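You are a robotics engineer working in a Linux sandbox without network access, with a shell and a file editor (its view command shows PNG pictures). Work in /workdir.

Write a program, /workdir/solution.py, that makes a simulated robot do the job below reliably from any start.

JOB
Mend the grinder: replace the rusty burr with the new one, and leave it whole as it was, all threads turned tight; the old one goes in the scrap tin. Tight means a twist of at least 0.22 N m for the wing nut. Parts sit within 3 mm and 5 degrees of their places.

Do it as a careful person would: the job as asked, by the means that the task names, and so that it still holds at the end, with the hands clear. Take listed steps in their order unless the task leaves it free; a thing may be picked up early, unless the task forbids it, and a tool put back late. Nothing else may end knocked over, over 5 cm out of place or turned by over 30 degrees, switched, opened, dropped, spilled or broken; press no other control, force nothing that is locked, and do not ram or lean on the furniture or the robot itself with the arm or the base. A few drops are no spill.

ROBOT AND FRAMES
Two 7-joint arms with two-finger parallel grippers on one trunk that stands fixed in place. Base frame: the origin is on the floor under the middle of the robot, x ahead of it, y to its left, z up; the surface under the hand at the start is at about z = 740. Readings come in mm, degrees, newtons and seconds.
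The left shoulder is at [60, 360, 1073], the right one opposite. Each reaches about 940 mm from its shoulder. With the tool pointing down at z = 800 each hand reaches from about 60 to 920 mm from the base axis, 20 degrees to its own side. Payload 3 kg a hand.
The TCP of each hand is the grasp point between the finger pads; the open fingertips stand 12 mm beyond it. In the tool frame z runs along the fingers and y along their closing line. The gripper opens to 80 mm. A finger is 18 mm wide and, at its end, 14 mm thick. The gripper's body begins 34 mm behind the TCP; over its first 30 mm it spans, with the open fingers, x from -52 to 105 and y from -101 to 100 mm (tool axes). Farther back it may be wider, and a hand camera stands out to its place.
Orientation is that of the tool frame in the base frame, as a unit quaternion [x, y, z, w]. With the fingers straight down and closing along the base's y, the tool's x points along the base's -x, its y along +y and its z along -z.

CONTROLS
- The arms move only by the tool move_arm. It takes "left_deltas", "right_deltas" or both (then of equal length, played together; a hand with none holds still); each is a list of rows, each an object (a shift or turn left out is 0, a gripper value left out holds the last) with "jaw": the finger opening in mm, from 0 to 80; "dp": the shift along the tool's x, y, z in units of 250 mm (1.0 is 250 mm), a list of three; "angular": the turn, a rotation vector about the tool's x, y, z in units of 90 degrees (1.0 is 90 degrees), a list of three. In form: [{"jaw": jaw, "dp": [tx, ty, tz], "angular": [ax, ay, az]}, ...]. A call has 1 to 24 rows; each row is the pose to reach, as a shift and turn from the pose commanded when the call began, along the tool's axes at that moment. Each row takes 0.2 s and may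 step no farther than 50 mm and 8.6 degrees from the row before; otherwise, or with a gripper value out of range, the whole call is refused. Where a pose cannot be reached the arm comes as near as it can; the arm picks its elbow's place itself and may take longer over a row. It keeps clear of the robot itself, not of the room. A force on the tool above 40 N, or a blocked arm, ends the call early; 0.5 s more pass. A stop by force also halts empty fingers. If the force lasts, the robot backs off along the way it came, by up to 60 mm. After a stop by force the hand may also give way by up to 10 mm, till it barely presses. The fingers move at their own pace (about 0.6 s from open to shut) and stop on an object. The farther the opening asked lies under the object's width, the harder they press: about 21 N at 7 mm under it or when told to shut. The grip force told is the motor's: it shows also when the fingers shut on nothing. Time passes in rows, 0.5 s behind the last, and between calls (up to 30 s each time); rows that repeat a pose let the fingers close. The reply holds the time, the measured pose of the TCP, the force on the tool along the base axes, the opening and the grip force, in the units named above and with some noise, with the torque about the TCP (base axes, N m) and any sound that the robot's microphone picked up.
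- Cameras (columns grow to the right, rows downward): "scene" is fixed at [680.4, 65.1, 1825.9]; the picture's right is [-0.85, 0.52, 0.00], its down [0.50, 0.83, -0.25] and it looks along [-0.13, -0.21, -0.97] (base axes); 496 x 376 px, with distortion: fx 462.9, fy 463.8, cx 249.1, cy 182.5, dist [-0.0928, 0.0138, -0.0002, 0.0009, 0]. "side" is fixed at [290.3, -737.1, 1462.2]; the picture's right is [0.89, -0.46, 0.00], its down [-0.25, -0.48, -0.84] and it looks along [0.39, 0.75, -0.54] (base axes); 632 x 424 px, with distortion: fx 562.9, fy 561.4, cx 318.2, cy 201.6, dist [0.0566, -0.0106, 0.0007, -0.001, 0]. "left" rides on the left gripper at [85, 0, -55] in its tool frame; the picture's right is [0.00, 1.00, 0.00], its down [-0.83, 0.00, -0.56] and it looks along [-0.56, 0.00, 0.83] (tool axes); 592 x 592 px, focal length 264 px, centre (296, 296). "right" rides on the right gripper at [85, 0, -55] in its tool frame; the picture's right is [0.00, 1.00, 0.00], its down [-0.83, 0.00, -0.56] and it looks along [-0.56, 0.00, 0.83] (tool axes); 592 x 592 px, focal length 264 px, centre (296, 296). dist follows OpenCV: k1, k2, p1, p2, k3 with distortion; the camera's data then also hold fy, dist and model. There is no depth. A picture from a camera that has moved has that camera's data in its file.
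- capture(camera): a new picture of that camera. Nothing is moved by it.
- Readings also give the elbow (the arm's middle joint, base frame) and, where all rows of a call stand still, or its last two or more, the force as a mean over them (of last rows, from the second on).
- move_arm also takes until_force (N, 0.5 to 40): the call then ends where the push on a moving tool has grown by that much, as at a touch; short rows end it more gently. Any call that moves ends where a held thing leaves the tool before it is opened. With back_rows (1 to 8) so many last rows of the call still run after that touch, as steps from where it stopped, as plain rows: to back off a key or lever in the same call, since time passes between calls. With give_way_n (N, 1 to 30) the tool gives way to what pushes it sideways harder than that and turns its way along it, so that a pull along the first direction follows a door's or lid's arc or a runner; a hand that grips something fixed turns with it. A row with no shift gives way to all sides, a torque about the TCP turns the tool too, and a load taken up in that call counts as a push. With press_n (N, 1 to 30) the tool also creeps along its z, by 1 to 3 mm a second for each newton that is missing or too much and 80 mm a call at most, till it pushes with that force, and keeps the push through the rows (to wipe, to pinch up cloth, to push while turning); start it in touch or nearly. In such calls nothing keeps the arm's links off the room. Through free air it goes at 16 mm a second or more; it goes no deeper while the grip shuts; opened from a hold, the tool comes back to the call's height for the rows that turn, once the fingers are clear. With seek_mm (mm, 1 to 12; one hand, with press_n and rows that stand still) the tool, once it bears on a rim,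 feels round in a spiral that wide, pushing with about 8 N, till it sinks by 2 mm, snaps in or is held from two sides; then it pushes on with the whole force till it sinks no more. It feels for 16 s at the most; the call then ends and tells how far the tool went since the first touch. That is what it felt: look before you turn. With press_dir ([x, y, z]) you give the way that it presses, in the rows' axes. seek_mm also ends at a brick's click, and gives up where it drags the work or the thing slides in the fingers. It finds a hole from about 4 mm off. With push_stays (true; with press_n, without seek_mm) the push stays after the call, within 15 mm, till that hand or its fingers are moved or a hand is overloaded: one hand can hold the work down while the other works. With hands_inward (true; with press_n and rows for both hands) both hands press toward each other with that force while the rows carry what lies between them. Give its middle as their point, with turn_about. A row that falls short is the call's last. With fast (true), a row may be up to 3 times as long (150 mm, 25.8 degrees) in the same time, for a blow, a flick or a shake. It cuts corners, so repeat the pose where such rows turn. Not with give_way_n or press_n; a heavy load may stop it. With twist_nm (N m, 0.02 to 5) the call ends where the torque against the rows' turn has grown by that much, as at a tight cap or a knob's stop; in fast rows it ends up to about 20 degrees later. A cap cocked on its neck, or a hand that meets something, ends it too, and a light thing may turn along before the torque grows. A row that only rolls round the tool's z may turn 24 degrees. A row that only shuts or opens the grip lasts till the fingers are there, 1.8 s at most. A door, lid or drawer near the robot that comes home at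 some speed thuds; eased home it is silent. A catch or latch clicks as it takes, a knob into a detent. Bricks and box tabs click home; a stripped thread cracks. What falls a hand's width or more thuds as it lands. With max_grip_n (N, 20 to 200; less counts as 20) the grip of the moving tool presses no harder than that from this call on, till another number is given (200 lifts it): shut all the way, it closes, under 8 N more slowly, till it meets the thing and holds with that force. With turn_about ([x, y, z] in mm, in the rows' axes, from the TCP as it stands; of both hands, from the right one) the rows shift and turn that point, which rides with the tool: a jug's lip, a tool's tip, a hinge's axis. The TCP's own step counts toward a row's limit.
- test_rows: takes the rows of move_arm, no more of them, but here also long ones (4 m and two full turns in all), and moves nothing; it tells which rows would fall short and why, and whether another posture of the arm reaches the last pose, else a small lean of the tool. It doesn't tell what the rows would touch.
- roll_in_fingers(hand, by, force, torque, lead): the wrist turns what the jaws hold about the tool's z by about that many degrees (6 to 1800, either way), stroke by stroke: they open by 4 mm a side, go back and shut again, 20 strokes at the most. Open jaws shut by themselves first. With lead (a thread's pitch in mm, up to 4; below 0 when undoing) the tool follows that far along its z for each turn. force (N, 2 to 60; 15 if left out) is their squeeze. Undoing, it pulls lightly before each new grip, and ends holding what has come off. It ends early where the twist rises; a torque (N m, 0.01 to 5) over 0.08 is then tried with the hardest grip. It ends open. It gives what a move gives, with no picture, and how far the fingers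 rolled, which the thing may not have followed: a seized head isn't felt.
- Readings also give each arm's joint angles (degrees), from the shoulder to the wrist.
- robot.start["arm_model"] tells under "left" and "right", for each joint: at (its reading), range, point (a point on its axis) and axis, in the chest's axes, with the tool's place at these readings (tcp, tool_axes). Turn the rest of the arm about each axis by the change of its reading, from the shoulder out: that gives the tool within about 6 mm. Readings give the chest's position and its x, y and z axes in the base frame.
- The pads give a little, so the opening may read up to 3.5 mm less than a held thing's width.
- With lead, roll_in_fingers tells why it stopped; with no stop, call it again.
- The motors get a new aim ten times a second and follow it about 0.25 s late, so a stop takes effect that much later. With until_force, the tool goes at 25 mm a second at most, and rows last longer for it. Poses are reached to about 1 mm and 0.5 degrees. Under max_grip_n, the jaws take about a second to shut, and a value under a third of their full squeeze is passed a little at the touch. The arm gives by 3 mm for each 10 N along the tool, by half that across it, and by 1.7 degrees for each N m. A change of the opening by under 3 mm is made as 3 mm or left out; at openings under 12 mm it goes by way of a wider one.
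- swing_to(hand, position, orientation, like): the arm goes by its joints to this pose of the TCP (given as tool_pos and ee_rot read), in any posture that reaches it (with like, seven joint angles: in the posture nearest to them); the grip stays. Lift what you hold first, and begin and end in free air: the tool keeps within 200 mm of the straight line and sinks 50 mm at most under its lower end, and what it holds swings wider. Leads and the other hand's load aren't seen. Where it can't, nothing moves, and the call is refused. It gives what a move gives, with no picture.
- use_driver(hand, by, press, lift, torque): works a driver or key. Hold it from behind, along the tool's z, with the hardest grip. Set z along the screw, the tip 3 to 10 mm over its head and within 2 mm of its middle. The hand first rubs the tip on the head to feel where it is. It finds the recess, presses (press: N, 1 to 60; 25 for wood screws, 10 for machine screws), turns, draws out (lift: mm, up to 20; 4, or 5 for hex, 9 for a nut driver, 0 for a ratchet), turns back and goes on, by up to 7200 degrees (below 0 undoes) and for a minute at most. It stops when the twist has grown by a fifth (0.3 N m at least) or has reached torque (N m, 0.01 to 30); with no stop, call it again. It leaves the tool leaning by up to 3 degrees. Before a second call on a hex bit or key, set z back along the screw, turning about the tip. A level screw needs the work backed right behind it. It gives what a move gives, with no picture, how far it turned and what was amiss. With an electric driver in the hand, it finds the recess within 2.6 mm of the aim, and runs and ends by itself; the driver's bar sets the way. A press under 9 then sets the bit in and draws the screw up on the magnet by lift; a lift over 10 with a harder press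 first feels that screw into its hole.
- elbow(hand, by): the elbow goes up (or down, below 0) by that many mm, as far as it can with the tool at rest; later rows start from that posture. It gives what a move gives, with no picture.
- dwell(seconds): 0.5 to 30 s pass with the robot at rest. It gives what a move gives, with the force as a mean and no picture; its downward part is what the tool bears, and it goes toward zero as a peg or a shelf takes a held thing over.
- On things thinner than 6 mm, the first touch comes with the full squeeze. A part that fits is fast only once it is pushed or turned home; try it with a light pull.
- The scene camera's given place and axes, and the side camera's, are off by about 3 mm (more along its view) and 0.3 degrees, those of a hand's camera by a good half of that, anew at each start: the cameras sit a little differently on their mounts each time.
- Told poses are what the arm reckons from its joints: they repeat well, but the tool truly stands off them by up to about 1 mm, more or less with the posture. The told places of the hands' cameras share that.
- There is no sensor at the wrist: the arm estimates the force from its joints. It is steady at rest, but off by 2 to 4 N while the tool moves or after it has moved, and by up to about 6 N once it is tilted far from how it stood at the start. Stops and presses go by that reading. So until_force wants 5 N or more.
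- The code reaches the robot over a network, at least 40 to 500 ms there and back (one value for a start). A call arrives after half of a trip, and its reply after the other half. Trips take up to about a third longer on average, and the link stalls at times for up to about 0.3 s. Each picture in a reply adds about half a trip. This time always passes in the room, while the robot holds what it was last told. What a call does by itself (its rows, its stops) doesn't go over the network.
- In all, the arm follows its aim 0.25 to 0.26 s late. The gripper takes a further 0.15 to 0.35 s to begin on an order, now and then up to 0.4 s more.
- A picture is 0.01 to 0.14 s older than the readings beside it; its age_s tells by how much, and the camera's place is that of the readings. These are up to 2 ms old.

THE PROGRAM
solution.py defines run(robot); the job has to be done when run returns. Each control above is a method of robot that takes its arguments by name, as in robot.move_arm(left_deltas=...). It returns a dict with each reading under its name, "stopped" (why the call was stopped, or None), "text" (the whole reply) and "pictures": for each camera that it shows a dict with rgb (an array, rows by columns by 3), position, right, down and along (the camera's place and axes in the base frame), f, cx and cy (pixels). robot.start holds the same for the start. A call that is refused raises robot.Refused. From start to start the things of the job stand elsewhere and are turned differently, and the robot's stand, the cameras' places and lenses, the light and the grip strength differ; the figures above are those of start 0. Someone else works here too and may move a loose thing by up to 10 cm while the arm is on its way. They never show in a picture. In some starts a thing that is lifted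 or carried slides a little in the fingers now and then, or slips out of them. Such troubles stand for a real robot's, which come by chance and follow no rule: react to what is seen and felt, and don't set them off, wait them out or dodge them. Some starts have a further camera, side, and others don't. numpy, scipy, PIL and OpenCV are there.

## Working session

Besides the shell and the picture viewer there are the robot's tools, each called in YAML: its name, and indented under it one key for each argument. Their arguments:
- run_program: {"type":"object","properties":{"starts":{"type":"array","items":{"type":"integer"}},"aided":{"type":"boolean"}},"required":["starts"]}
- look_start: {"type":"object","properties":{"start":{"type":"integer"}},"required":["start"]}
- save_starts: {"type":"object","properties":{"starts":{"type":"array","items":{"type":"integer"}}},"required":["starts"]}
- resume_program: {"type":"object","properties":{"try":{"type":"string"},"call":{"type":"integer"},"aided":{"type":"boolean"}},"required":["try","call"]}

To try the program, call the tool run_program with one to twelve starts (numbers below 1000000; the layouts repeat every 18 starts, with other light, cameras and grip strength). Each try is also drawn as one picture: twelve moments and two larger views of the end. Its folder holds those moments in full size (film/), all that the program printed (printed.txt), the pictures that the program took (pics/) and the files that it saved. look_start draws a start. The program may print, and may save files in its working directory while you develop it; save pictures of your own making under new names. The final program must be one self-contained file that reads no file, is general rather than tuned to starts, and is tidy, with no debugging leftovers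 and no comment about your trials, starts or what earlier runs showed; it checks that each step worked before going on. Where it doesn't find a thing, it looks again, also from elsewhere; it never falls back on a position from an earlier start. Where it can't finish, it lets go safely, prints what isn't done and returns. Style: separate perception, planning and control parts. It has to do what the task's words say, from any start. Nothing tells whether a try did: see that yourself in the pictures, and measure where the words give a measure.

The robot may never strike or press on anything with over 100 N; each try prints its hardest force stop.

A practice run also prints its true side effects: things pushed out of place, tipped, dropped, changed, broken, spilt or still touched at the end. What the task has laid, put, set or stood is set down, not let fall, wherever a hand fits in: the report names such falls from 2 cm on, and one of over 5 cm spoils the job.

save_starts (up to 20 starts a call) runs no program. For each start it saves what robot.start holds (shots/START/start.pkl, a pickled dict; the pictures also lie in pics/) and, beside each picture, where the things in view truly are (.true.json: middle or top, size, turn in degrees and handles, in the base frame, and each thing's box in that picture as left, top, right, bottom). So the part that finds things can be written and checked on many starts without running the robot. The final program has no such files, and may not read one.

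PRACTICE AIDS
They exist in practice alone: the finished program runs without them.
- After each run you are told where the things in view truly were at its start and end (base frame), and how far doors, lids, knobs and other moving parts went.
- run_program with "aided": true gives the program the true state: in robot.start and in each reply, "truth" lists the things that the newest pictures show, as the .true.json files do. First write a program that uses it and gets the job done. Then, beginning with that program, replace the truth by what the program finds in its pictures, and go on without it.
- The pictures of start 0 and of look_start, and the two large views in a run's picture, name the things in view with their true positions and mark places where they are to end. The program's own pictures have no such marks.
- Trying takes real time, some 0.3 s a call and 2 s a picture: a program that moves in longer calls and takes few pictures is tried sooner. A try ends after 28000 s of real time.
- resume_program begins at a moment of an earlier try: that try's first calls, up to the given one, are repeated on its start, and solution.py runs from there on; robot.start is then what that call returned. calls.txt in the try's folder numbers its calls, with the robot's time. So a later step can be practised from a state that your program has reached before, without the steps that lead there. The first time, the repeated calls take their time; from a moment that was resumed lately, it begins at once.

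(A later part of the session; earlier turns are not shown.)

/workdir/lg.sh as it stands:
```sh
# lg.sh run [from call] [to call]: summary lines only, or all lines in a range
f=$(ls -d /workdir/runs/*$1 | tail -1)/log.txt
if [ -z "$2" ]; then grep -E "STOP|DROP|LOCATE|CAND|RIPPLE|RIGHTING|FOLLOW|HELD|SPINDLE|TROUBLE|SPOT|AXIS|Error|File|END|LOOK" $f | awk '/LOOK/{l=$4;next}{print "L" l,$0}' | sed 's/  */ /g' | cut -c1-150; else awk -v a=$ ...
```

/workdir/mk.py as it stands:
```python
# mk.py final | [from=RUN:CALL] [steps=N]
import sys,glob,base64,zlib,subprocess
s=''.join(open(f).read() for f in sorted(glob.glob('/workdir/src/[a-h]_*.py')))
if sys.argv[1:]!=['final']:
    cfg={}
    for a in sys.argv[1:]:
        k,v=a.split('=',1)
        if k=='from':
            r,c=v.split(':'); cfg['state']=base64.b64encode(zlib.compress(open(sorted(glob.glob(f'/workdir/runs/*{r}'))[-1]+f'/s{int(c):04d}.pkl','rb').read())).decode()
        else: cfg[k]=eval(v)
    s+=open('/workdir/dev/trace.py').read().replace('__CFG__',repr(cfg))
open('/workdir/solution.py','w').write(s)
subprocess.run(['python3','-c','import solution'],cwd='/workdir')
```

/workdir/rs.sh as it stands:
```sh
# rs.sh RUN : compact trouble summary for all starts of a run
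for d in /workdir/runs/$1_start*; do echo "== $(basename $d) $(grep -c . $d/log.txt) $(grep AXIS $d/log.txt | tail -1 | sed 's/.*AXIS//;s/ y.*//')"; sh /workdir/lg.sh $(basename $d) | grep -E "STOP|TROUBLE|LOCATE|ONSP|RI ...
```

resume_program:
  try: "029_start51"
  call: 185
  aided: true

```text
start 51: the program ran to its end; ended at 606 s after 69 calls; force stops 1, the hardest at 40 N; side effects: none; picture: runs/032_start51/film.png
truly, at the start (base frame, mm): burr middle [651.0, -131.0, 746.0], turned 151.0 degrees; grinder runner middle [720.0, 10.0, 861.0], turned -90.0 degrees; grinder bell middle [720.0, 10.0, 841.0], turned -90.0 degrees; grinder crank middle [720.0, -23.0, 916.0], turned -90.0 degrees; brass bush middle [720.0, 10.0, 909.0], turned -90.0 degrees; wing nut middle [720.0, 10.0, 924.0], turned -90.0 degrees; scrap tin top [645.0, 279.0, 744.0], turned -102.0 degrees; scrap tin middle [645.0, 279.0, 752.0], turned -102.0 degrees
truly, at the end (base frame, mm): burr middle [651.0, -131.0, 746.0], turned 151.0 degrees; grinder runner middle [570.0, -440.0, 784.0], turned -150.0 degrees; grinder bell middle [647.0, 278.0, 785.0], turned 20.0 degrees; grinder crank middle [711.0, -300.0, 764.0], turned 60.0 degrees; brass bush middle [490.0, -41.0, 744.0], turned -104.0 degrees; wing nut middle [510.0, 100.0, 751.0], turned -179.0 degrees; rusty burr middle [450.0, 40.0, 746.0], turned -19.0 degrees
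put the rusty burr in the tin: the hand was held up on its way
put the rusty burr in the tin: the hand was held up on its way
put the rusty burr in the tin: the hand was held up on its way
put the rusty burr in the tin: the hand was held up on its way
put the rusty burr in the tin: the hand was held up on its way
put the rusty burr in the tin: the hand was held up on its way
put the rusty burr in the tin: the hand was held up on its way
put the rusty burr in the tin: the hand was held up on its way
put the rusty burr in the tin: the hand was held up on its way
put the rusty burr in the tin: the hand was held up on its way
Stopped: could not put the rusty burr in the tin. Not done: put the rusty burr in the tin.
set down what is held: the rusty burr slipped
```

```bash
cd /workdir && sh lg.sh 032_start51 | grep -v CAND | head -6; rm -rf mcf_old; mv mcf mcf_old; mkdir mcf; (timeout 560 python3 mc.py 11 0 4 10 > o1.txt 2>&1 &); timeout 560 python3 mc.py 12 1 13 16 > o2.txt 2>&1; cat o1.txt o2.txt | grep -c " ok "; cat o1.txt o2.txt | grep -v " ok " | cut -c1-150
```

```text
L c2 425s TROUBLE the hand was held up on its way
L3 c9 442s ONSPINDLE rusty burr True [720.1 10.1 807.4] y-81.7 t1.0 err [ 0.1 -0. 2.9] tyaw -90 ttilt 0
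L4 c11 462s FOLLOW rusty burr True 0.65 [719.6 10.2 804.8] y-81.7 t0.0 err [-0.4 0.2 0.3] tyaw -90 ttilt 0
L5 c24 490s HELD rusty burr [0.69, 0.69] [0.2 0.1 1.2] [-0.3 -0.6 -0. ] err [-0.4 -0.6 0.4] tyaw -38 ttilt 0
L5 c24 490s FOLLOW bell True 0.59 [ 469.4 -201. 740.2] y153.6 t0.0 err [-0.6 -1. 0.2] tyaw -28 ttilt 0
L6 c29 499s FOLLOW rusty burr True 0.89 [ 469.5 -201.2 822.3] y153.5 t0.0 err [-0.5 -0.2 0.8] tyaw -35 ttilt 0
43
put the rusty burr in the tin: the rusty burr had to be pushed into the open
0 put the rusty burr in the tin t0 [72.  8.] FAIL no push PUSH[ 0. 34.] g78 l15 2s 62s
fit the bush: the bush had to be pushed into the open
take off the bush: the bush had to be pushed into the open
4 take off the bush t0 [126.  51.] FAIL no push PUSH[-17. -29.] g78 l30 9s 28s
fit the new burr: the new burr had to be pushed into the open
4 fit the new burr t0 [122.  39.] FAIL no push PUSH[ -9. -33.] g78 l30 11s 79s
fit the bush: the bush had to be pushed into the open
1 take off the bush t0 [ 61. -30.] FAIL no push  14s
take off the runner: the runner had to be pushed into the open
take off the runner: the runner had to be pushed into the open
put the rusty burr in the tin: the rusty burr had to be pushed into the open
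fit the new burr: the new burr had to be pushed into the open
take off the wing nut: the wing nut had to be pushed into the open
13 take off the bush t0 [ 65. -16.] FAIL no push  16s
take off the bell: the bell had to be pushed into the open
13 take off the bell t105 [ 50. 135.] FAIL no push PUSH[34.  0.] g0 l15 103s 298s
```

```bash
cd /workdir && sh lg.sh 032_start51 22 69 | grep -v "STEP\|TROUBLE\|LOOK" | cut -c1-190 | sed 's/the commanded.*//' | awk 'NR<30 || NR>40'
```

```text
c22 485s lay.look_from.travel r [720.9 5. 958.7] y98 l56 e [ 1. -0.5 0. ] gap 53.0 F [-1.5 -0.2 -1. ] Tz 0.13 J-21,60,58,86,12,44,-92 
c23 490s lay.look_from.travel r [ 474. -202.9 868.7] y151 l56 e [ 0.7 -0.2 0.4] gap 53.0 F [ 0.9 -0.1 0.3] Tz 0.32 J-50,52,62,118,-6,79,-129 
c24 490s HELD rusty burr [0.69, 0.69] [0.2 0.1 1.2] [-0.3 -0.6 -0. ] err [-0.4 -0.6 0.4] tyaw -38 ttilt 0
c24 490s FOLLOW bell True 0.59 [ 469.4 -201. 740.2] y153.6 t0.0 err [-0.6 -1. 0.2] tyaw -28 ttilt 0
c25 492s scrap.fetch.lay r [ 474.3 -203.1 848.7] y153 l56 e [ 0.5 -0. 0.7] gap 53.0 F [ 1.2 -0.1 0. ] Tz 0.15 J-48,54,59,116,-9,78,-130 
c26 495s scrap.fetch.lay r [ 474.3 -203.4 838.2] y153 l56 e [ 0.5 -0.3 6.2] gap 53.0 F [ 1.2 -1.1 2.2] Tz 0.24 J-47,55,58,116,-10,78,-130 {'until_force': 6.0} row 12 FORCE; 
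c27 497s fetch.lay.release r [ 474.3 -203.4 838.2] y153 l56 e [ 0.5 -0.3 0. ] gap 69.9 F [ 1. -1.3 2.2] Tz 0.23 J-47,55,58,116,-10,78,-130 
c28 499s fetch.lay.release r [ 474.3 -203.3 873.5] y153 l56 e [ 0.5 -0.2 0.3] gap 69.9 F [ 0.9 -0.4 1.8] Tz 0.08 J-50,52,62,117,-7,80,-130 {'until_force': 15} 
c29 499s FOLLOW rusty burr True 0.89 [ 469.5 -201.2 822.3] y153.5 t0.0 err [-0.5 -0.2 0.8] tyaw -35 ttilt 0
c30 502s use.rest.travel r [ 474. -202.7 897.8] y153 l56 e [ 0.2 0.4 -0.1] gap 69.9 F [ 0.6 -0.1 1.2] Tz 0.27 J-51,49,64,117,-5,82,-129 
c32 510s use.rest.travel r [ 619.7 -593.6 1082.9] y0 l0 e [-0.4 0.6 -0.2] gap 80.0 F [0.3 0.3 1.1] Tz 0.11 J-144,-21,114,104,20,69,-36 
c33 511s use.look_from.travel l [ 620.5 594. 1083. ] y0 l0 e [ 0.4 0.2 -0.1] gap 80.0 F [ 0.6 -1.7 -0.2] Tz -0.14 J-8,10,-16,104,3,66,-25 
c36 519s approach.look_from.travel l [ 471.2 -201.3 904.8] y-101 l0 e [ 1.7 -0.1 -0.5] gap 69.9 F [0.3 0. 0.1] Tz -0.03 J37,38,20,91,-15,54,-39 
c37 519s FOLLOW rusty burr True 0.75 [ 470.7 -201.6 821.4] y153.7 t0.0 err [ 0.7 -0.6 -0.1] tyaw -35 ttilt 0
c38 521s fetch.take.approach l [ 472.1 -201.6 864.4] y-101 l0 e [ 1.4 -0. -0. ] gap 69.9 F [-0.7 -0.4 0.2] Tz -0.07 J38,42,19,91,-17,50,-38 
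c39 521s FOLLOW rusty burr True 0.75 [ 470.6 -201.6 821.5] y153.7 t0.0 err [ 0.6 -0.6 -0. ] tyaw -35 ttilt 0
c40 522s scrap.fetch.take l [ 472.3 -201.8 850.1] y-101 l0 e [ 1.7 -0.2 -0.4] gap 69.9 F [-0.1 0.4 0. ] Tz 0.11 J38,43,19,91,-17,49,-38 
c41 523s scrap.fetch.take l [ 471. -201.6 851.1] y-101 l0 e [ 2.2 -0.3 0.3] gap 69.9 F [-0.1 0.8 -0.4] Tz 0.11 J38,43,19,91,-17,49,-38 
c42 528s scrap.fetch.take l [ 470.8 -201.6 834.1] y-101 l0 e [ 2. -0.3 -0.1] gap 69.9 F [ 0.2 -1. -0.3] Tz 0.18 J38,44,19,91,-18,47,-37 {'until_force': 8} 
c43 529s scrap.fetch.take l [ 472.2 -201.9 834.2] y-101 l0 e [ 1.6 -0.3 -0.3] gap 69.9 F [-1. 0.1 -0.4] Tz 0.16 J38,45,19,91,-18,47,-37 
c44 530s scrap.fetch.take l [ 471. -201.5 834.1] y-101 l0 e [ 2.1 -0.3 -0.6] gap 69.9 F [-1.2 0.2 -0.5] Tz 0.16 J38,44,19,91,-18,47,-37 
c45 532s fetch.take.shut l [ 470.8 -201.6 834. ] y-101 l0 e [ 1.9 -0.4 -0.7] gap 53.6 F [-1. 0.2 -0.8] Tz 0.18 J38,44,19,91,-18,47,-37 
c46 536s scrap.fetch.take l [ 470.8 -201.4 904.4] y-101 l0 e [ 1.9 -0.2 -0.3] gap 53.6 F [ 0.2 -1.1 -5.1] Tz -0.04 J37,38,20,91,-15,54,-38 {'until_force': 14} 
c48 543s STOP lay.look_from.travel [620.4, -594.0, 1083.1] stopped in row 6 (left hand): the force on the tool passed its limit at 40 N (the readings are from after the stop); 
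c48 543s lay.look_from.travel l [652.5 277.7 833.6] y-57 l1 e [ 3.9 -0.4 46.5] gap 53.4 F [-0.2 -0.2 -2.1] Tz -0.07 J4,29,4,117,-3,34,-47 row 6 (left hand): the force on the tool passed its 
c49 545s lay.look_from.travel l [652.7 277.5 858. ] y-57 l0 e [ 0.2 -0.2 -0.5] gap 53.4 F [ 0.6 -0.6 -3.8] Tz -0.06 J3,26,4,117,-2,37,-48 {'until_force': 15} 
c50 547s lay.look_from.travel l [649.9 277.7 834. ] y-57 l0 e [ 1.3 -0.4 46.9] gap 53.4 F [ 0.1 -0.1 -2.7] Tz 0.02 J4,28,4,117,-3,34,-47 {'until_force': 15} row 4 (left hand): FORCE; the com
c51 550s lay.look_from.travel l [648.4 278. 857.5] y-57 l0 e [-1.5 0.3 -0.8] gap 53.4 F [-0.6 0.1 -4.4] Tz 0.06 J3,26,4,118,-3,37,-48 {'until_force': 15} 
c52 552s lay.look_from.travel l [648.1 277.9 834. ] y-57 l0 e [-0.5 -0.2 46.9] gap 53.4 F [-0.9 -1.1 -0.4] Tz 0.08 J4,28,4,118,-3,34,-47 {'until_force': 15} row 4 (left hand): FORCE; the com
c64 578s lay.look_from.travel l [648.5 278.1 838.4] y-57 l0 e [-0.1 0. 51.3] gap 53.4 F [ 0. 0.2 -0.6] Tz 0.11 J3,28,5,118,-4,34,-47 {'until_force': 15} row 3 (left hand): FORCE; the command
c65 580s lay.look_from.travel l [647.7 278.3 858.4] y-57 l0 e [-0.8 0.2 0.1] gap 53.4 F [-0.1 -0.5 -2. ] Tz 0.05 J2,25,6,118,-4,36,-47 {'until_force': 15} 
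c66 596s STOP lay.look_from.travel [620.4, -594.0, 1083.1] stopped in row 20 (left hand): the held thing left the tool; 
c68 601s rest.travel l [449.8 40.8 856.3] y-90 l1 e [-0.4 0.6 -0.5] gap 0.0 F [-0.6 0.4 -0.5] Tz 0.04 J19,15,20,136,-11,30,-43 {'until_force': 15} 
c69 606s rest.travel l [ 620.2 594.2 1081.9] y-0 l0 e [ 0.1 0.4 -1.2] gap 79.6 F [-0.1 -0.4 -0.7] Tz -0.06 J-14,10,-9,104,2,66,-24 
c69 606s END cpu 24
```

```bash
cd /workdir && for f in runs/02[2-4]*/log.txt; do awk '/STEP take off the bush/{s=1} s&&/take.shut/{print; exit}' $f; done | sed -E 's/.*r \[ *[-0-9.]+ +[-0-9.]+ +([0-9.]+) *\].*gap ([0-9.]+).*/\1:\2/' | sort | tr '\n' ' '; echo; echo burr on bell; grep -h "take.shut" runs/02[2-4]*/log.txt | sed -E 's/.*shut (.) \[ *[-0-9.]+ +[-0-9.]+ +([0-9.]+) *\] y[-0-9]+ l([0-9]+).*gap ([0-9.]+).*/\1 \3 \2 \4/' | awk '$3>830&&$3<842&&$4>48{print $1 $2, $3}' | sort | awk '{a[$1]=a[$1]" "$2} END{for(k in a) print k, a[k]}'
```

```text
918.3:27.1 918.8:27.0 918.8:27.2 919.1:27.1 919.1:27.2 919.2:27.0 919.4:26.9 919.5:26.9 919.5:27.0 919.5:27.0 919.6:26.7 919.6:26.9 919.7:26.8 919.8:26.7 919.8:26.7 919.8:26.8 920.1:26.7 920.1:26.8 920.1:26.8 920.1:27.2 920.2:26.9 920.2:26.9 920.2:26.9 920.:26.9 920.:27.0 
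burr on bell
l0  834.1 834.1 834.5 834.5 834.6 834.7 834.9 835. 835.1
r56  836.2 836.4 836.4 836.5 836.7 836.7 836.8 836.8 836.9 836.9 836.9 836.9 836.9 837.3 837.5 837.5 837.5 837.6 837.7 837.8 837.8 837.8 837.8 838.1
r0  834.1 834.2 834.3 834.5 834.5 834.6 834.7 834.7 834.7 834.7 834.9 835.2 835.3 835.6
r1  835.5
```

```bash
cd /workdir && ls src && wc -l src/*.py && cat mk.sh && cat src/a_*.py src/b_*.py
```

```text
a_head.py
b_geometry.py
c_shapes.py
d_perception.py
e_world.py
f_planning.py
g_control.py
h_job.py
   28 src/a_head.py
  244 src/b_geometry.py
   42 src/c_shapes.py
  207 src/d_perception.py
  299 src/e_world.py
  344 src/f_planning.py
  140 src/g_control.py
  561 src/h_job.py
 1865 total
python3 /workdir/mk.py "$@"
"""Mend the grinder: strip it, put the rusty burr in the scrap tin, fit the new one and rebuild it.

Lengths are in mm and angles in degrees. A pose is a 4 x 4 matrix in the robot's base frame.
The file has five parts: geometry, perception, planning, control and the job itself.
"""
import itertools
from functools import cached_property, partial
from typing import NamedTuple

import cv2
import numpy as np
from scipy.spatial import ConvexHull, cKDTree
from scipy.spatial.distance import cdist
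from scipy.spatial.transform import Rotation


class Failed(Exception):
    """A step cannot be done."""


class Retry(Exception):
    """A step went wrong in a way that another attempt can put right."""


class Slip(Retry):
    """The fingers have closed in on the part that they held."""


# ======================================================================================
# Geometry: poses, solids and the shapes of the things
# ======================================================================================

DOWN = np.array([0.0, 0.0, -1.0])


def shift(x=0.0, y=0.0, z=0.0):
    pose = np.eye(4)
    pose[:3, 3] = x, y, z
    return pose


def turn(x=0.0, y=0.0, z=0.0):
    """The pose for a rotation vector."""
    pose = np.eye(4)
    pose[:3, :3] = Rotation.from_rotvec([x, y, z], degrees=True).as_matrix()
    return pose


def inverse(pose):
    return np.linalg.inv(pose)


def carry(pose, points):
    return np.asarray(points, float) @ pose[:3, :3].T + pose[:3, 3]


def placed(pose, position):
    """The same orientation at another position."""
    pose = pose.copy()
    pose[:3, 3] = position
    return pose


def rotation_vector(pose):
    return Rotation.from_matrix(pose[:3, :3]).as_rotvec(degrees=True)


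def yaw_of(pose):
    return np.degrees(np.arctan2(pose[1, 0], pose[0, 0]))


def tilt_of(pose):
    return np.degrees(np.arccos(np.clip(pose[2, 2], -1, 1)))


def upright(pose):
    return placed(turn(z=yaw_of(pose)), pose[:3, 3])


def wrap(angle, period=360.0):
    return (angle + period / 2) % period - period / 2


def unit(vectors):
    return vectors / (np.linalg.norm(vectors, axis=-1, keepdims=True) + 1e-12)


def angle_between(a, b):
    return np.degrees(np.arccos(np.clip((a * b).sum(-1), -1, 1)))


def along_line(a, b, spacing):
    """Evenly spaced points between a and b, the ends left out."""
    count = max(1, int(round(np.linalg.norm(np.subtract(b, a)) / spacing)))
    return a + np.outer((np.arange(count) + 0.5) / count, np.subtract(b, a))


class Round:
    """A solid of revolution about z; its profile lists (radius, height) from the foot up."""

    def __init__(self, *profile, at=(0, 0), smooth=False):
        self.radii, self.heights = np.array(profile, float).T
        self.centre = np.array([*at, 0.0])
        self.smooth = smooth
        self.corners = np.vstack([self.circle(radius, height, 8)[0] for radius, height in profile])

    def holds(self, points, margin):
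        x, y, z = np.moveaxis(points - self.centre, -1, 0)
        radius = np.interp(z, self.heights, self.radii) + margin
        return (z > self.heights[0] - margin) & (z < self.heights[-1] + margin) & (np.hypot(x, y) < radius)

    def circle(self, radius, height, spacing):
        angles = np.linspace(0, 2 * np.pi, max(12, int(2 * np.pi * radius / spacing)), endpoint=False)
        cos, sin = np.cos(angles), np.sin(angles)
        return self.centre + np.c_[radius * cos, radius * sin, height + 0 * cos], np.c_[-sin, cos, 0 * cos]

    def edges(self, eye, spacing):
        """The rims and the outline seen from the eye, as pairs of points and their directions."""
        profile = list(zip(self.radii, self.heights))
        found = [] if self.smooth else [self.circle(*rim, spacing) for rim in profile]
        x, y, z = eye - self.centre
        for (r0, z0), (r1, z1) in zip(profile, profile[1:]):
            cosine = (r0 + (r1 - r0) / (z1 - z0) * (z - z0)) / np.hypot(x, y) if z1 > z0 else 1
            if abs(cosine) < 1:
                for angle in np.arctan2(y, x) + np.arccos(cosine) * np.array([-1, 1]):
                    a, b = ([r * np.cos(angle), r * np.sin(angle), h] for r, h in ((r0, z0), (r1, z1)))
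                    points = self.centre + along_line(a, b, spacing)
                    found.append((points, np.tile(unit(np.subtract(b, a)), (len(points), 1))))
        return found

    def skin(self, spacing):
        profile = np.r_[[[0, self.heights[0]]], np.c_[self.radii, self.heights], [[0, self.heights[-1]]]]
        rims = np.vstack([profile[1:-1]] + [along_line(a, b, spacing) for a, b in zip(profile, profile[1:])])
        return np.vstack([self.circle(*rim, spacing)[0] for rim in rims])


class Convex:
    """The convex solid round some corners."""

    def __init__(self, corners):
        self.corners = np.array(corners, float)
        hull = ConvexHull(self.corners)
        self.planes = np.unique(hull.equations.round(6), axis=0)
        self.facets = self.corners[hull.simplices]
        self.creases = [self.corners[np.intersect1d(hull.simplices[a], hull.simplices[b])]
                        for a, others in enumerate(hull.neighbors) for b in others
                        if a < b and hull.equations[a, :3] @ hull.equations[b, :3] < 0.999]

    def holds(self, points, margin):
        return (points @ self.planes[:, :3].T + self.planes[:, 3] < margin).all(-1)

    def edges(self, eye, spacing):
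        lines = [(along_line(a, b, spacing), unit(b - a)) for a, b in self.creases]
        return [(points, np.tile(direction, (len(points), 1))) for points, direction in lines]

    def skin(self, spacing):
        points = np.vstack([self.corners] + [along_line(a, end, spacing / 2) for a, b, c in self.facets
                                             for end in along_line(b, c, spacing / 2)])
        cells = np.unique((points // spacing).astype(int), axis=0, return_index=True)[1]
        return np.vstack([self.corners, points[cells]])


def block(xs, ys, zs):
    return Convex(list(itertools.product(xs, ys, zs)))


def square(side, zs):
    return block((-side / 2, side / 2), (-side / 2, side / 2), zs)


def chamfered(*levels):
    """A box with its upright edges cut off; each level is a length, a width and a height."""
    return Convex([(x * (length / 2 - a), y * (width / 2 - b), height) for length, width, height in levels
                   for x in (-1, 1) for y in (-1, 1) for a, b in ((4, 0), (0, 4))])


def slab(outline, thickness):
    """An outline in x and z, drawn out along y."""
    return Convex([(x, y, z) for x, z in outline for y in (-thickness / 2, thickness / 2)])


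class Shape:
    """Solids with hollows cut out of them. The origin is the middle of the foot."""

    def __init__(self, solids, hollows=(), period=0, grain=6.0, lies=()):
        self.solids, self.hollows = list(solids), list(hollows)
        self.period = period            # the turn after which it looks the same; 0 if it is round
        self.grain = grain
        self.corners = np.vstack([solid.corners for solid in self.solids])
        # Its poses at rest on a level surface: upright, and tipped over by each rotation vector in lies.
        self.rests = [self.grounded(turn(*tipped), 0.0) for tipped in [(0, 0), *lies]]

    def lowest(self, pose):
        return (self.corners @ pose[2, :3]).min() + pose[2, 3]

    def grounded(self, pose, height):
        """The pose, raised or lowered until the shape's lowest point is at the height."""
        return shift(z=height - self.lowest(pose)) @ pose

    @cached_property
    def skin(self):
        points = np.vstack([solid.skin(self.grain) for solid in self.solids + self.hollows])
        around = np.array(list(itertools.product((-0.6, 0, 0.6), repeat=3)))
        return points[self.holds(points[:, None] + around).any(1)] if self.hollows else points

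    @cached_property
    def middle(self):
        return (self.skin.min(0) + self.skin.max(0)) / 2

    @cached_property
    def radius(self):
        return np.linalg.norm(self.skin - self.middle, axis=1).max()

    @cached_property
    def height(self):
        return self.skin[:, 2].max()

    @cached_property
    def falls(self):
        """A lookup of directions that may point down, and the one that does so once the shape has toppled from each."""
        cells = np.array(list(itertools.product(*map(np.linspace, self.skin.min(0), self.skin.max(0), [31] * 3))))
        levers = self.corners[ConvexHull(self.corners).vertices] - cells[self.holds(cells)].mean(0)
        heights, angles = np.linspace(-1, 1, 4000), np.arange(4000) * np.pi * (3 - 5 ** 0.5)
        radii = np.sqrt(1 - heights ** 2)
        starts = downs = np.c_[radii * np.cos(angles), radii * np.sin(angles), heights]
        for step in np.geomspace(0.1, 0.002, 200):
            lever = levers[(downs @ levers.T).argmax(1)]
            downs = unit(downs - step * unit(lever - downs * (lever * downs).sum(1, keepdims=True)))
        return cKDTree(starts), downs

    def topple(self, downs):
        """The directions in the shape's frame that point down at rest, if it is let go with these pointing down."""
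        starts, ends = self.falls
        return ends[starts.query(downs)[1]]

    def toppled(self, pose, height):
        """The pose at rest on a surface at the height, if it is let go there in the given pose."""
        rest = carry(placed(pose, 0), self.topple(-pose[2, :3]))
        tipping = turn(*unit(np.cross(rest, DOWN)) * angle_between(rest, DOWN))
        middle = carry(pose, self.middle)
        return self.grounded(shift(*middle) @ tipping @ shift(*-middle) @ pose, height)

    def holds(self, points):
        inside = np.any([solid.holds(points, -0.15) for solid in self.solids], axis=0)
        for hollow in self.hollows:
            inside &= ~hollow.holds(points, 0.15)
        return inside

    def touches(self, points, margin):
        """Whether any of the points is within the margin of the solids."""
        points = points[np.linalg.norm(points - self.middle, axis=1) < self.radius + margin]
        return len(points) > 0 and any(solid.holds(points, margin).any() for solid in self.solids)

    def edges(self, eye, spacing):
        pieces = [piece for solid in self.solids + self.hollows for piece in solid.edges(eye, spacing)]
        return np.vstack([piece[0] for piece in pieces]), np.vstack([piece[1] for piece in pieces])

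    def hides(self, points, eye):
        """Which of the points lie behind the shape as the eye sees them (all in the shape's frame)."""
        rays = unit(eye - points)
        offsets = self.middle - points
        nearest = (offsets * rays).sum(1)
        chord = np.sqrt(np.maximum(self.radius ** 2 - (offsets ** 2).sum(1) + nearest ** 2, 0))
        first = np.maximum(nearest - chord, 0)
        last = np.minimum(nearest + chord, np.linalg.norm(eye - points, axis=1))
        crossing = last > first
        steps = first[crossing, None] + np.outer((last - first)[crossing], np.linspace(0, 1, 48) ** 1.4)
        hidden = np.zeros(len(points), bool)
        hidden[crossing] = self.holds(points[crossing, None] + steps[..., None] * rays[crossing, None]).any(1)
        return hidden
```

```bash
cd /workdir && cat src/c_*.py src/d_*.py
```

```text
WING = [(8, 1), (22.8, 10), (22.8, 21.8), (15.6, 21.8), (8, 13)]
NUT = Shape([Round((10.5, 0), (10.5, 14)), slab(WING, 5.8), slab([(-x, z) for x, z in WING], 5.8)],
            [Round((5.1, 0), (5.1, 14))], period=180, grain=3, lies=[(87, 23), (87, -23), (134, 0), (180, 0)])
BUSH = Shape([Round((14, 0), (14, 8))], [Round((5.8, 0), (5.8, 8))], grain=3, lies=[(90, 0)])
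KNOB = Round((7, 7), (8.5, 16), (11, 28), (12, 35), (11.7, 39), (10.5, 43), (8, 46.5), (4, 48.5), (1, 49),
             at=(68, 0), smooth=True)
CRANK = Shape([square(29, (0, 13)), block((14.5, 78), (-7.6, 7.6), (0, 7)), KNOB],
              [square(17.6, (0, 13))], period=360, grain=4, lies=[(84, 9), (-84, 9), (0, 156)])
BELL = Shape([Round((39, 0), (39, 36.2), (27, 36.2), (27, 82))],
             [Round((34.5, 0), (34.5, 32), (22.2, 32), (22.2, 82))], lies=[(90, 0), (105, 0), (180, 0)])
RUNNER = Shape([Round((26, 0), (26, 11), (12.3, 11), (12.3, 75.2)), square(17, (75.2, 88))],
               [square(10.8, (0, 88))], period=90, grain=4, lies=[(102, 0), (71, 71)])
BURR = Shape([Round((27, 0), (27, 13))], [Round((5.4, 0), (5.4, 13))], grain=4, lies=[(90, 0)])
SPOUT = Convex([(x, y, z + rise) for x in (-11.5, 11.5) for y, z in ((-38, 47), (-86, 29)) for rise in (0, 9)])
BASE = Shape([block((-58.7, 58.7), (-44, 44), (0, 9.5)), Round((35, 10), (26, 30), (27, 38), (41, 48), smooth=True),
              Round((40.8, 48), (40.8, 60), (33.3, 60), (33.3, 63.6)), SPOUT], period=360)
SPINDLE = Shape([Round((4.85, 64), (4.85, 181), (3.9, 182))], grain=3)
TIN = Shape([chamfered((118, 98, 0), (118, 98, 24.5))], [chamfered((112, 92, 4), (106, 86, 24.5))], period=180, grain=4)
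LEAFLET = Shape([Convex([(x, y, z) for x in (-210, 210) for y, z in ((-96, 0), (39, 265), (45, 0))])],
                period=360, grain=14)

# The hand, in the tool frame; a finger's origin is on the face of its pad.
PAD = Shape([block((-9, 8.7), (-0.15, 8.95), (-5.5, 9.6))])
FINGER = Shape([block((-9, 9), (0.5, 14), (-5.5, 11)),
                Convex([(x, y, z) for x in (-10, 10)
                        for y, z in ((8, -5.5), (15, -5.5), (31, -22), (38, -36), (15, -36), (15, -17))])])
PALM = Shape([slab([(side * x, z) for side in (-1, 1)
                    for x, z in ((19, -34), (25, -60), (32, -100), (32, -137))], 204)])
WRIST = Shape([block((-52, -20), (-25, 25), (-82, -42)), slab([(74, -62), (96, -47), (111, -69), (89, -84)], 30),
               slab([(30, -90), (80, -62), (89, -80), (30, -107)], 16), Round((48, -290), (48, -107))])
CAMERA_MOUNT = shift(85, 0, -55) @ turn(y=-34.3) @ turn(z=90)


def pads(gap):
    return [(PAD, turn(z=side) @ shift(y=gap / 2)) for side in (0, 180)]


def hand_pieces(tool, gap):
    """The shapes of the hand with their poses."""
    return [(FINGER, tool @ local) for _, local in pads(gap)] + [(PALM, tool), (WRIST, tool)]


# ======================================================================================
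# Perception: pictures, and fitting the shapes to the edges in them
# ======================================================================================

class View:
    """A picture from a hand's camera, with the camera's pose on the tool and the tool's pose."""

    def __init__(self, picture, mount, tool=np.eye(4), screens=()):
        self.picture, self.image, self.focal = picture, picture['rgb'], picture['f']
        self.mount, self.tool, self.camera = mount, tool, tool @ mount
        self.centre = np.array([picture['cx'], picture['cy']]) - 0.5
        self.screens = list(screens)    # (shape, pose) of what stands in the way, such as the hand
        self.eye, self.size = self.camera[:3, 3], np.array(self.image.shape[1::-1])

    def from_tool(self):
        """The same view in the tool's frame, with only the fingers and the palm in the way."""
        hand = [(shape, inverse(self.tool) @ pose) for shape, pose in self.screens[:3]]
        return View(self.picture, self.mount, screens=hand)

    def project(self, points):
        local = carry(inverse(self.camera), points)
        return self.centre + self.focal * local[..., :2] / np.maximum(local[..., 2:], 1.0)

    def at_height(self, pixels, height):
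        """Where the rays through the pixels meet a level plane."""
        rays = np.c_[(pixels - self.centre) / self.focal, np.ones(len(pixels))] @ self.camera[:3, :3].T
        return self.eye + rays * ((height - self.eye[2]) / np.minimum(rays[:, 2:], -1e-3))

    def shows(self, points, screens=()):
        """Which of the points are in the picture and not behind one of the screens."""
        pixels = self.project(points)
        shown = ((pixels > 4) & (pixels < self.size - 5)).all(1)
        for shape, pose in [*screens, *self.screens]:
            back = inverse(pose)
            shown[shown] = ~shape.hides(carry(back, points[shown]), carry(back, self.eye))
        return shown

    def outline(self, shape, pose, screens=(), pixels_apart=3.0):
        """The shape's edges that show, as points and directions in the shape's own frame."""
        eye = carry(inverse(pose), self.eye)
        spacing = pixels_apart * np.linalg.norm(eye - shape.middle) / self.focal
        points, directions = shape.edges(eye, max(spacing, shape.radius / 40))
        shown = self.shows(carry(pose, points), [(shape, pose), *screens])
        return points[shown], directions[shown]

    def normals(self, points, directions):
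        """The pixels of edge points and the directions across the edge there."""
        pixels = self.project(points)
        along = unit(self.project(points + 0.1 * directions) - pixels)
        return pixels, along[:, ::-1] * [1, -1]

    @cached_property
    def tones(self):
        lab = cv2.cvtColor(self.image.astype(np.float32) / 255, cv2.COLOR_RGB2Lab)
        return cv2.GaussianBlur(lab, (0, 0), 0.6)

    def steps(self, pixels, normals, reach):
        """Colour steps across each edge point within reach: their offsets and their weights (0 to 1)."""
        offsets = np.arange(-reach - 1.5, reach + 1.6, 0.5)
        across = pixels[:, None] + offsets[:, None] * normals[:, None]
        along = normals[:, None, ::-1] * [1, -1]
        profile = sum(cv2.remap(self.tones, (across + side * along).astype(np.float32), None, cv2.INTER_CUBIC,
                                borderMode=cv2.BORDER_REPLICATE) for side in (-1.5, 0, 1.5)) / 3
        slope = np.linalg.norm(profile[:, 2:] - profile[:, :-2], axis=2)
        before, here, after = slope[:, :-2], slope[:, 1:-1], slope[:, 2:]
        peak = (here > before) & (here >= after)
        fine = 0.25 * (after - before) / np.where(peak, 2 * here - before - after, np.inf)
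        return offsets[2:-2] + fine, peak * here ** 2 / (here ** 2 + 2.0 ** 2)

    @cached_property
    def edge_maps(self):
        """For eight directions, how much of an edge crosses each pixel (0 to 1, or a little below 0)."""
        tones = cv2.GaussianBlur(self.tones, (0, 0), 0.6)
        dx, dy = (cv2.Sobel(tones, cv2.CV_32F, *order, scale=1 / 8) for order in ((1, 0), (0, 1)))
        xx, xy, yy = (dx * dx).sum(2), (dx * dy).sum(2), (dy * dy).sum(2)
        angles = np.arange(8) * np.pi / 4
        return np.array([((xx - yy) * np.cos(a) + 2 * xy * np.sin(a)) / (xx + yy + 1.2 ** 2) for a in angles])

    @cached_property
    def colours(self):
        """Masks of the colours that tell the things apart, judged against the table, which fills most of the view."""
        red, green, blue = np.moveaxis(np.log(cv2.GaussianBlur(self.image, (0, 0), 1.0) + 6.0), 2, 0)
        redder, bluer, lighter = (tone - np.median(tone[:len(tone) * 3 // 5])
                                  for tone in (red - green, blue - green, green))
        rough = np.abs(self.edge_maps[:2]).max(0) > 0.5
        table = (np.abs(redder) < 0.09) & (np.abs(bluer) < 0.16) & ~rough
        blue, red = (redder < -0.3) & (bluer > 0.65) & (lighter < -0.3), (redder > 0.6) & (bluer > 0.25)
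        return {'table': table, 'blue': blue, 'red': red, 'other': ~(table | red | blue),
                'paper': (np.abs(redder) < 0.14) & (bluer > 0.22) & (lighter > -0.15)}

    def only(self, colour):
        """The view with nothing in it but the filled patches of one colour."""
        outlines = cv2.findContours(self.colours[colour].astype(np.uint8), cv2.RETR_EXTERNAL, cv2.CHAIN_APPROX_NONE)[0]
        image = cv2.drawContours(np.zeros(self.image.shape, np.uint8), outlines, -1, (255, 255, 255), cv2.FILLED)
        return View({**self.picture, 'rgb': cv2.GaussianBlur(image, (0, 0), 1.5)}, self.mount, self.tool, self.screens)

    def covered(self, pieces):
        """The mask of the pixels on which the given shapes lie."""
        mask = np.zeros(self.image.shape[:2], np.uint8)
        for shape, pose in pieces:
            for solid in shape.solids:
                points = carry(pose, solid.corners)
                points = points[carry(inverse(self.camera), points)[:, 2] > 5]
                if len(points):
                    cv2.fillConvexPoly(mask, cv2.convexHull(self.project(points).round().astype(np.int32)), 1)
        return cv2.dilate(mask, np.ones((7, 7), np.uint8)) > 0

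    def sample(self, mask, points):
        """The values of a mask where a grid of points is seen; 0 outside the picture."""
        return cv2.remap(mask.astype(np.float32), self.project(points).astype(np.float32), None, cv2.INTER_LINEAR)

    def ripple(self, pose, radii):
        """How much the lightness wavers along circles about a pose's z axis, as it does over radial grooves."""
        angles = np.radians(np.arange(0, 360, 2))
        points = carry(pose, [np.c_[radius * np.cos(angles), radius * np.sin(angles), 0 * angles] for radius in radii])
        lightness = self.sample(self.tones[..., 0], points)
        wavering = np.abs(lightness - np.roll(lightness, 3, axis=1))
        return np.median(wavering.ravel()[self.shows(points.reshape(-1, 3))]) / np.median(lightness)


def moved(pose, change, pivot):
    """The pose after a shift and a turn (six numbers, base axes) about a point."""
    return shift(*(pivot + change[:3])) @ turn(*change[3:]) @ shift(*-pivot) @ pose


def refine(shapes, pose, views, slack, screens=(), reach=4.0, pivot=None):
    """Fit a rigid group of shapes to the edges near them.

    shapes: (shape, its pose in the group); slack: how far the group may be off, as six numbers
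    (shift and turn in base axes) or as a 6 x 6 matrix whose columns are such changes.
    Returns the pose and the share of the edges that the pictures bear out.
    """
    slack = np.diag(slack) if np.ndim(slack) == 1 else slack
    pivot = pose[:3, 3].copy() if pivot is None else pivot
    start, amounts, support = pose, np.zeros(6), 0.0
    for width in np.geomspace(reach, 1.2, 3):
        group = [(shape, pose @ local) for shape, local in shapes]
        found = []
        for view, (index, (shape, local)) in itertools.product(views, enumerate(shapes)):
            others = [*group[:index], *group[index + 1:], *screens]
            points, directions = view.outline(shape, pose @ local, others)
            if len(points):
                pixels, normals = view.normals(carry(pose @ local, points), directions @ (pose @ local)[:3, :3].T)
                found.append((view, carry(local, points), pixels, normals, *view.steps(pixels, normals, 2 * width)))
        if sum(len(entry[1]) for entry in found) < 12:
            return start, 0.0
        for spread in np.geomspace(width, width / 2, 4):
            nudged = [moved(start, slack @ (amounts + 1e-3 * axis), pivot) for axis in np.eye(6)]
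            normal, gradient, hits = np.eye(6), -amounts, []
            for view, points, pixels, normals, offsets, weights in found:
                now, *then = (((view.project(carry(p, points)) - pixels) * normals).sum(1) for p in [pose, *nudged])
                jacobian = (np.transpose(then) - now[:, None]) / 1e-3
                misses = offsets - now[:, None]
                likely = weights * np.exp(-0.5 * (misses / spread) ** 2)
                trust = likely / (likely.sum(1, keepdims=True) + 0.3) / (2.0 * spread) ** 2
                normal = normal + jacobian.T @ (jacobian * trust.sum(1, keepdims=True))
                gradient = gradient + jacobian.T @ (trust * misses).sum(1)
                hits.append(likely.max(1))
            amounts = amounts + np.linalg.solve(normal, gradient)
            pose = moved(start, slack @ amounts, pivot)
            support = np.concatenate(hits).mean()
    return pose, support


def edge_scores(group, views, offsets, screens=()):
    """For each of the shifts, how well the outlines of a group of placed shapes lie on edges (0 to 1)."""
    total, count = np.zeros(len(offsets)), 20
    for view, (index, (shape, pose)) in itertools.product(views, enumerate(group)):
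        points, directions = view.outline(shape, pose, [*group[:index], *group[index + 1:], *screens], 5.0)
        points = carry(pose, points)
        normals = view.normals(points, directions @ pose[:3, :3].T)[1]
        bins = np.round(np.arctan2(normals[:, 1], normals[:, 0]) * 8 / np.pi).astype(int) % 8
        pixels = np.clip(view.project(points + offsets[:, None]).round().astype(int), 0, view.size - 1)
        total += view.edge_maps[bins, pixels[..., 1], pixels[..., 0]].sum(1)
        count += len(points)
    return total / count


def search(shapes, pose, views, radius, yaws, screens=(), plane=(0, 1)):
    """The shift within a radius along two axes, and the turn among the yaws, at which a group of shapes suits best.

    Returns the score (0 to 1) and the pose.
    """
    pivot = carry(pose @ shapes[0][1], shapes[0][0].middle)
    step = 1.5 * min(np.linalg.norm(view.eye - pivot) / view.focal for view in views)
    line = np.arange(-np.ceil(radius / step), np.ceil(radius / step) + 1) * step
    offsets = np.array([(a, b) for a in line for b in line if np.hypot(a, b) <= radius + step]) @ np.eye(3)[list(plane)]
    best = (-1.0, pose)
    for yaw in yaws:
        turned = moved(pose, np.array([0, 0, 0, 0, 0, yaw]), pivot)
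        scores = edge_scores([(shape, turned @ local) for shape, local in shapes], views, offsets, screens)
        if scores.max() > best[0]:
            best = (scores.max(), shift(*offsets[scores.argmax()]) @ turned)
    return best


def alone(shape):
    return [(shape, np.eye(4))]


def calibrate(picture, gap):
    """The pose of a hand's camera on the tool, from a picture of the wide open finger pads; None if they don't show."""
    views = [View(picture, CAMERA_MOUNT)]
    offsets = np.array(list(itertools.product(np.arange(-6, 6.1, 0.4), repeat=3)))
    error = shift(*offsets[edge_scores(pads(gap), views, offsets).argmax()])
    error, support = refine(pads(gap), error, views, [3, 3, 3, 0.05, 0.05, 0.15], reach=3.0)
    return inverse(error) @ CAMERA_MOUNT if support > 0.2 else None
```

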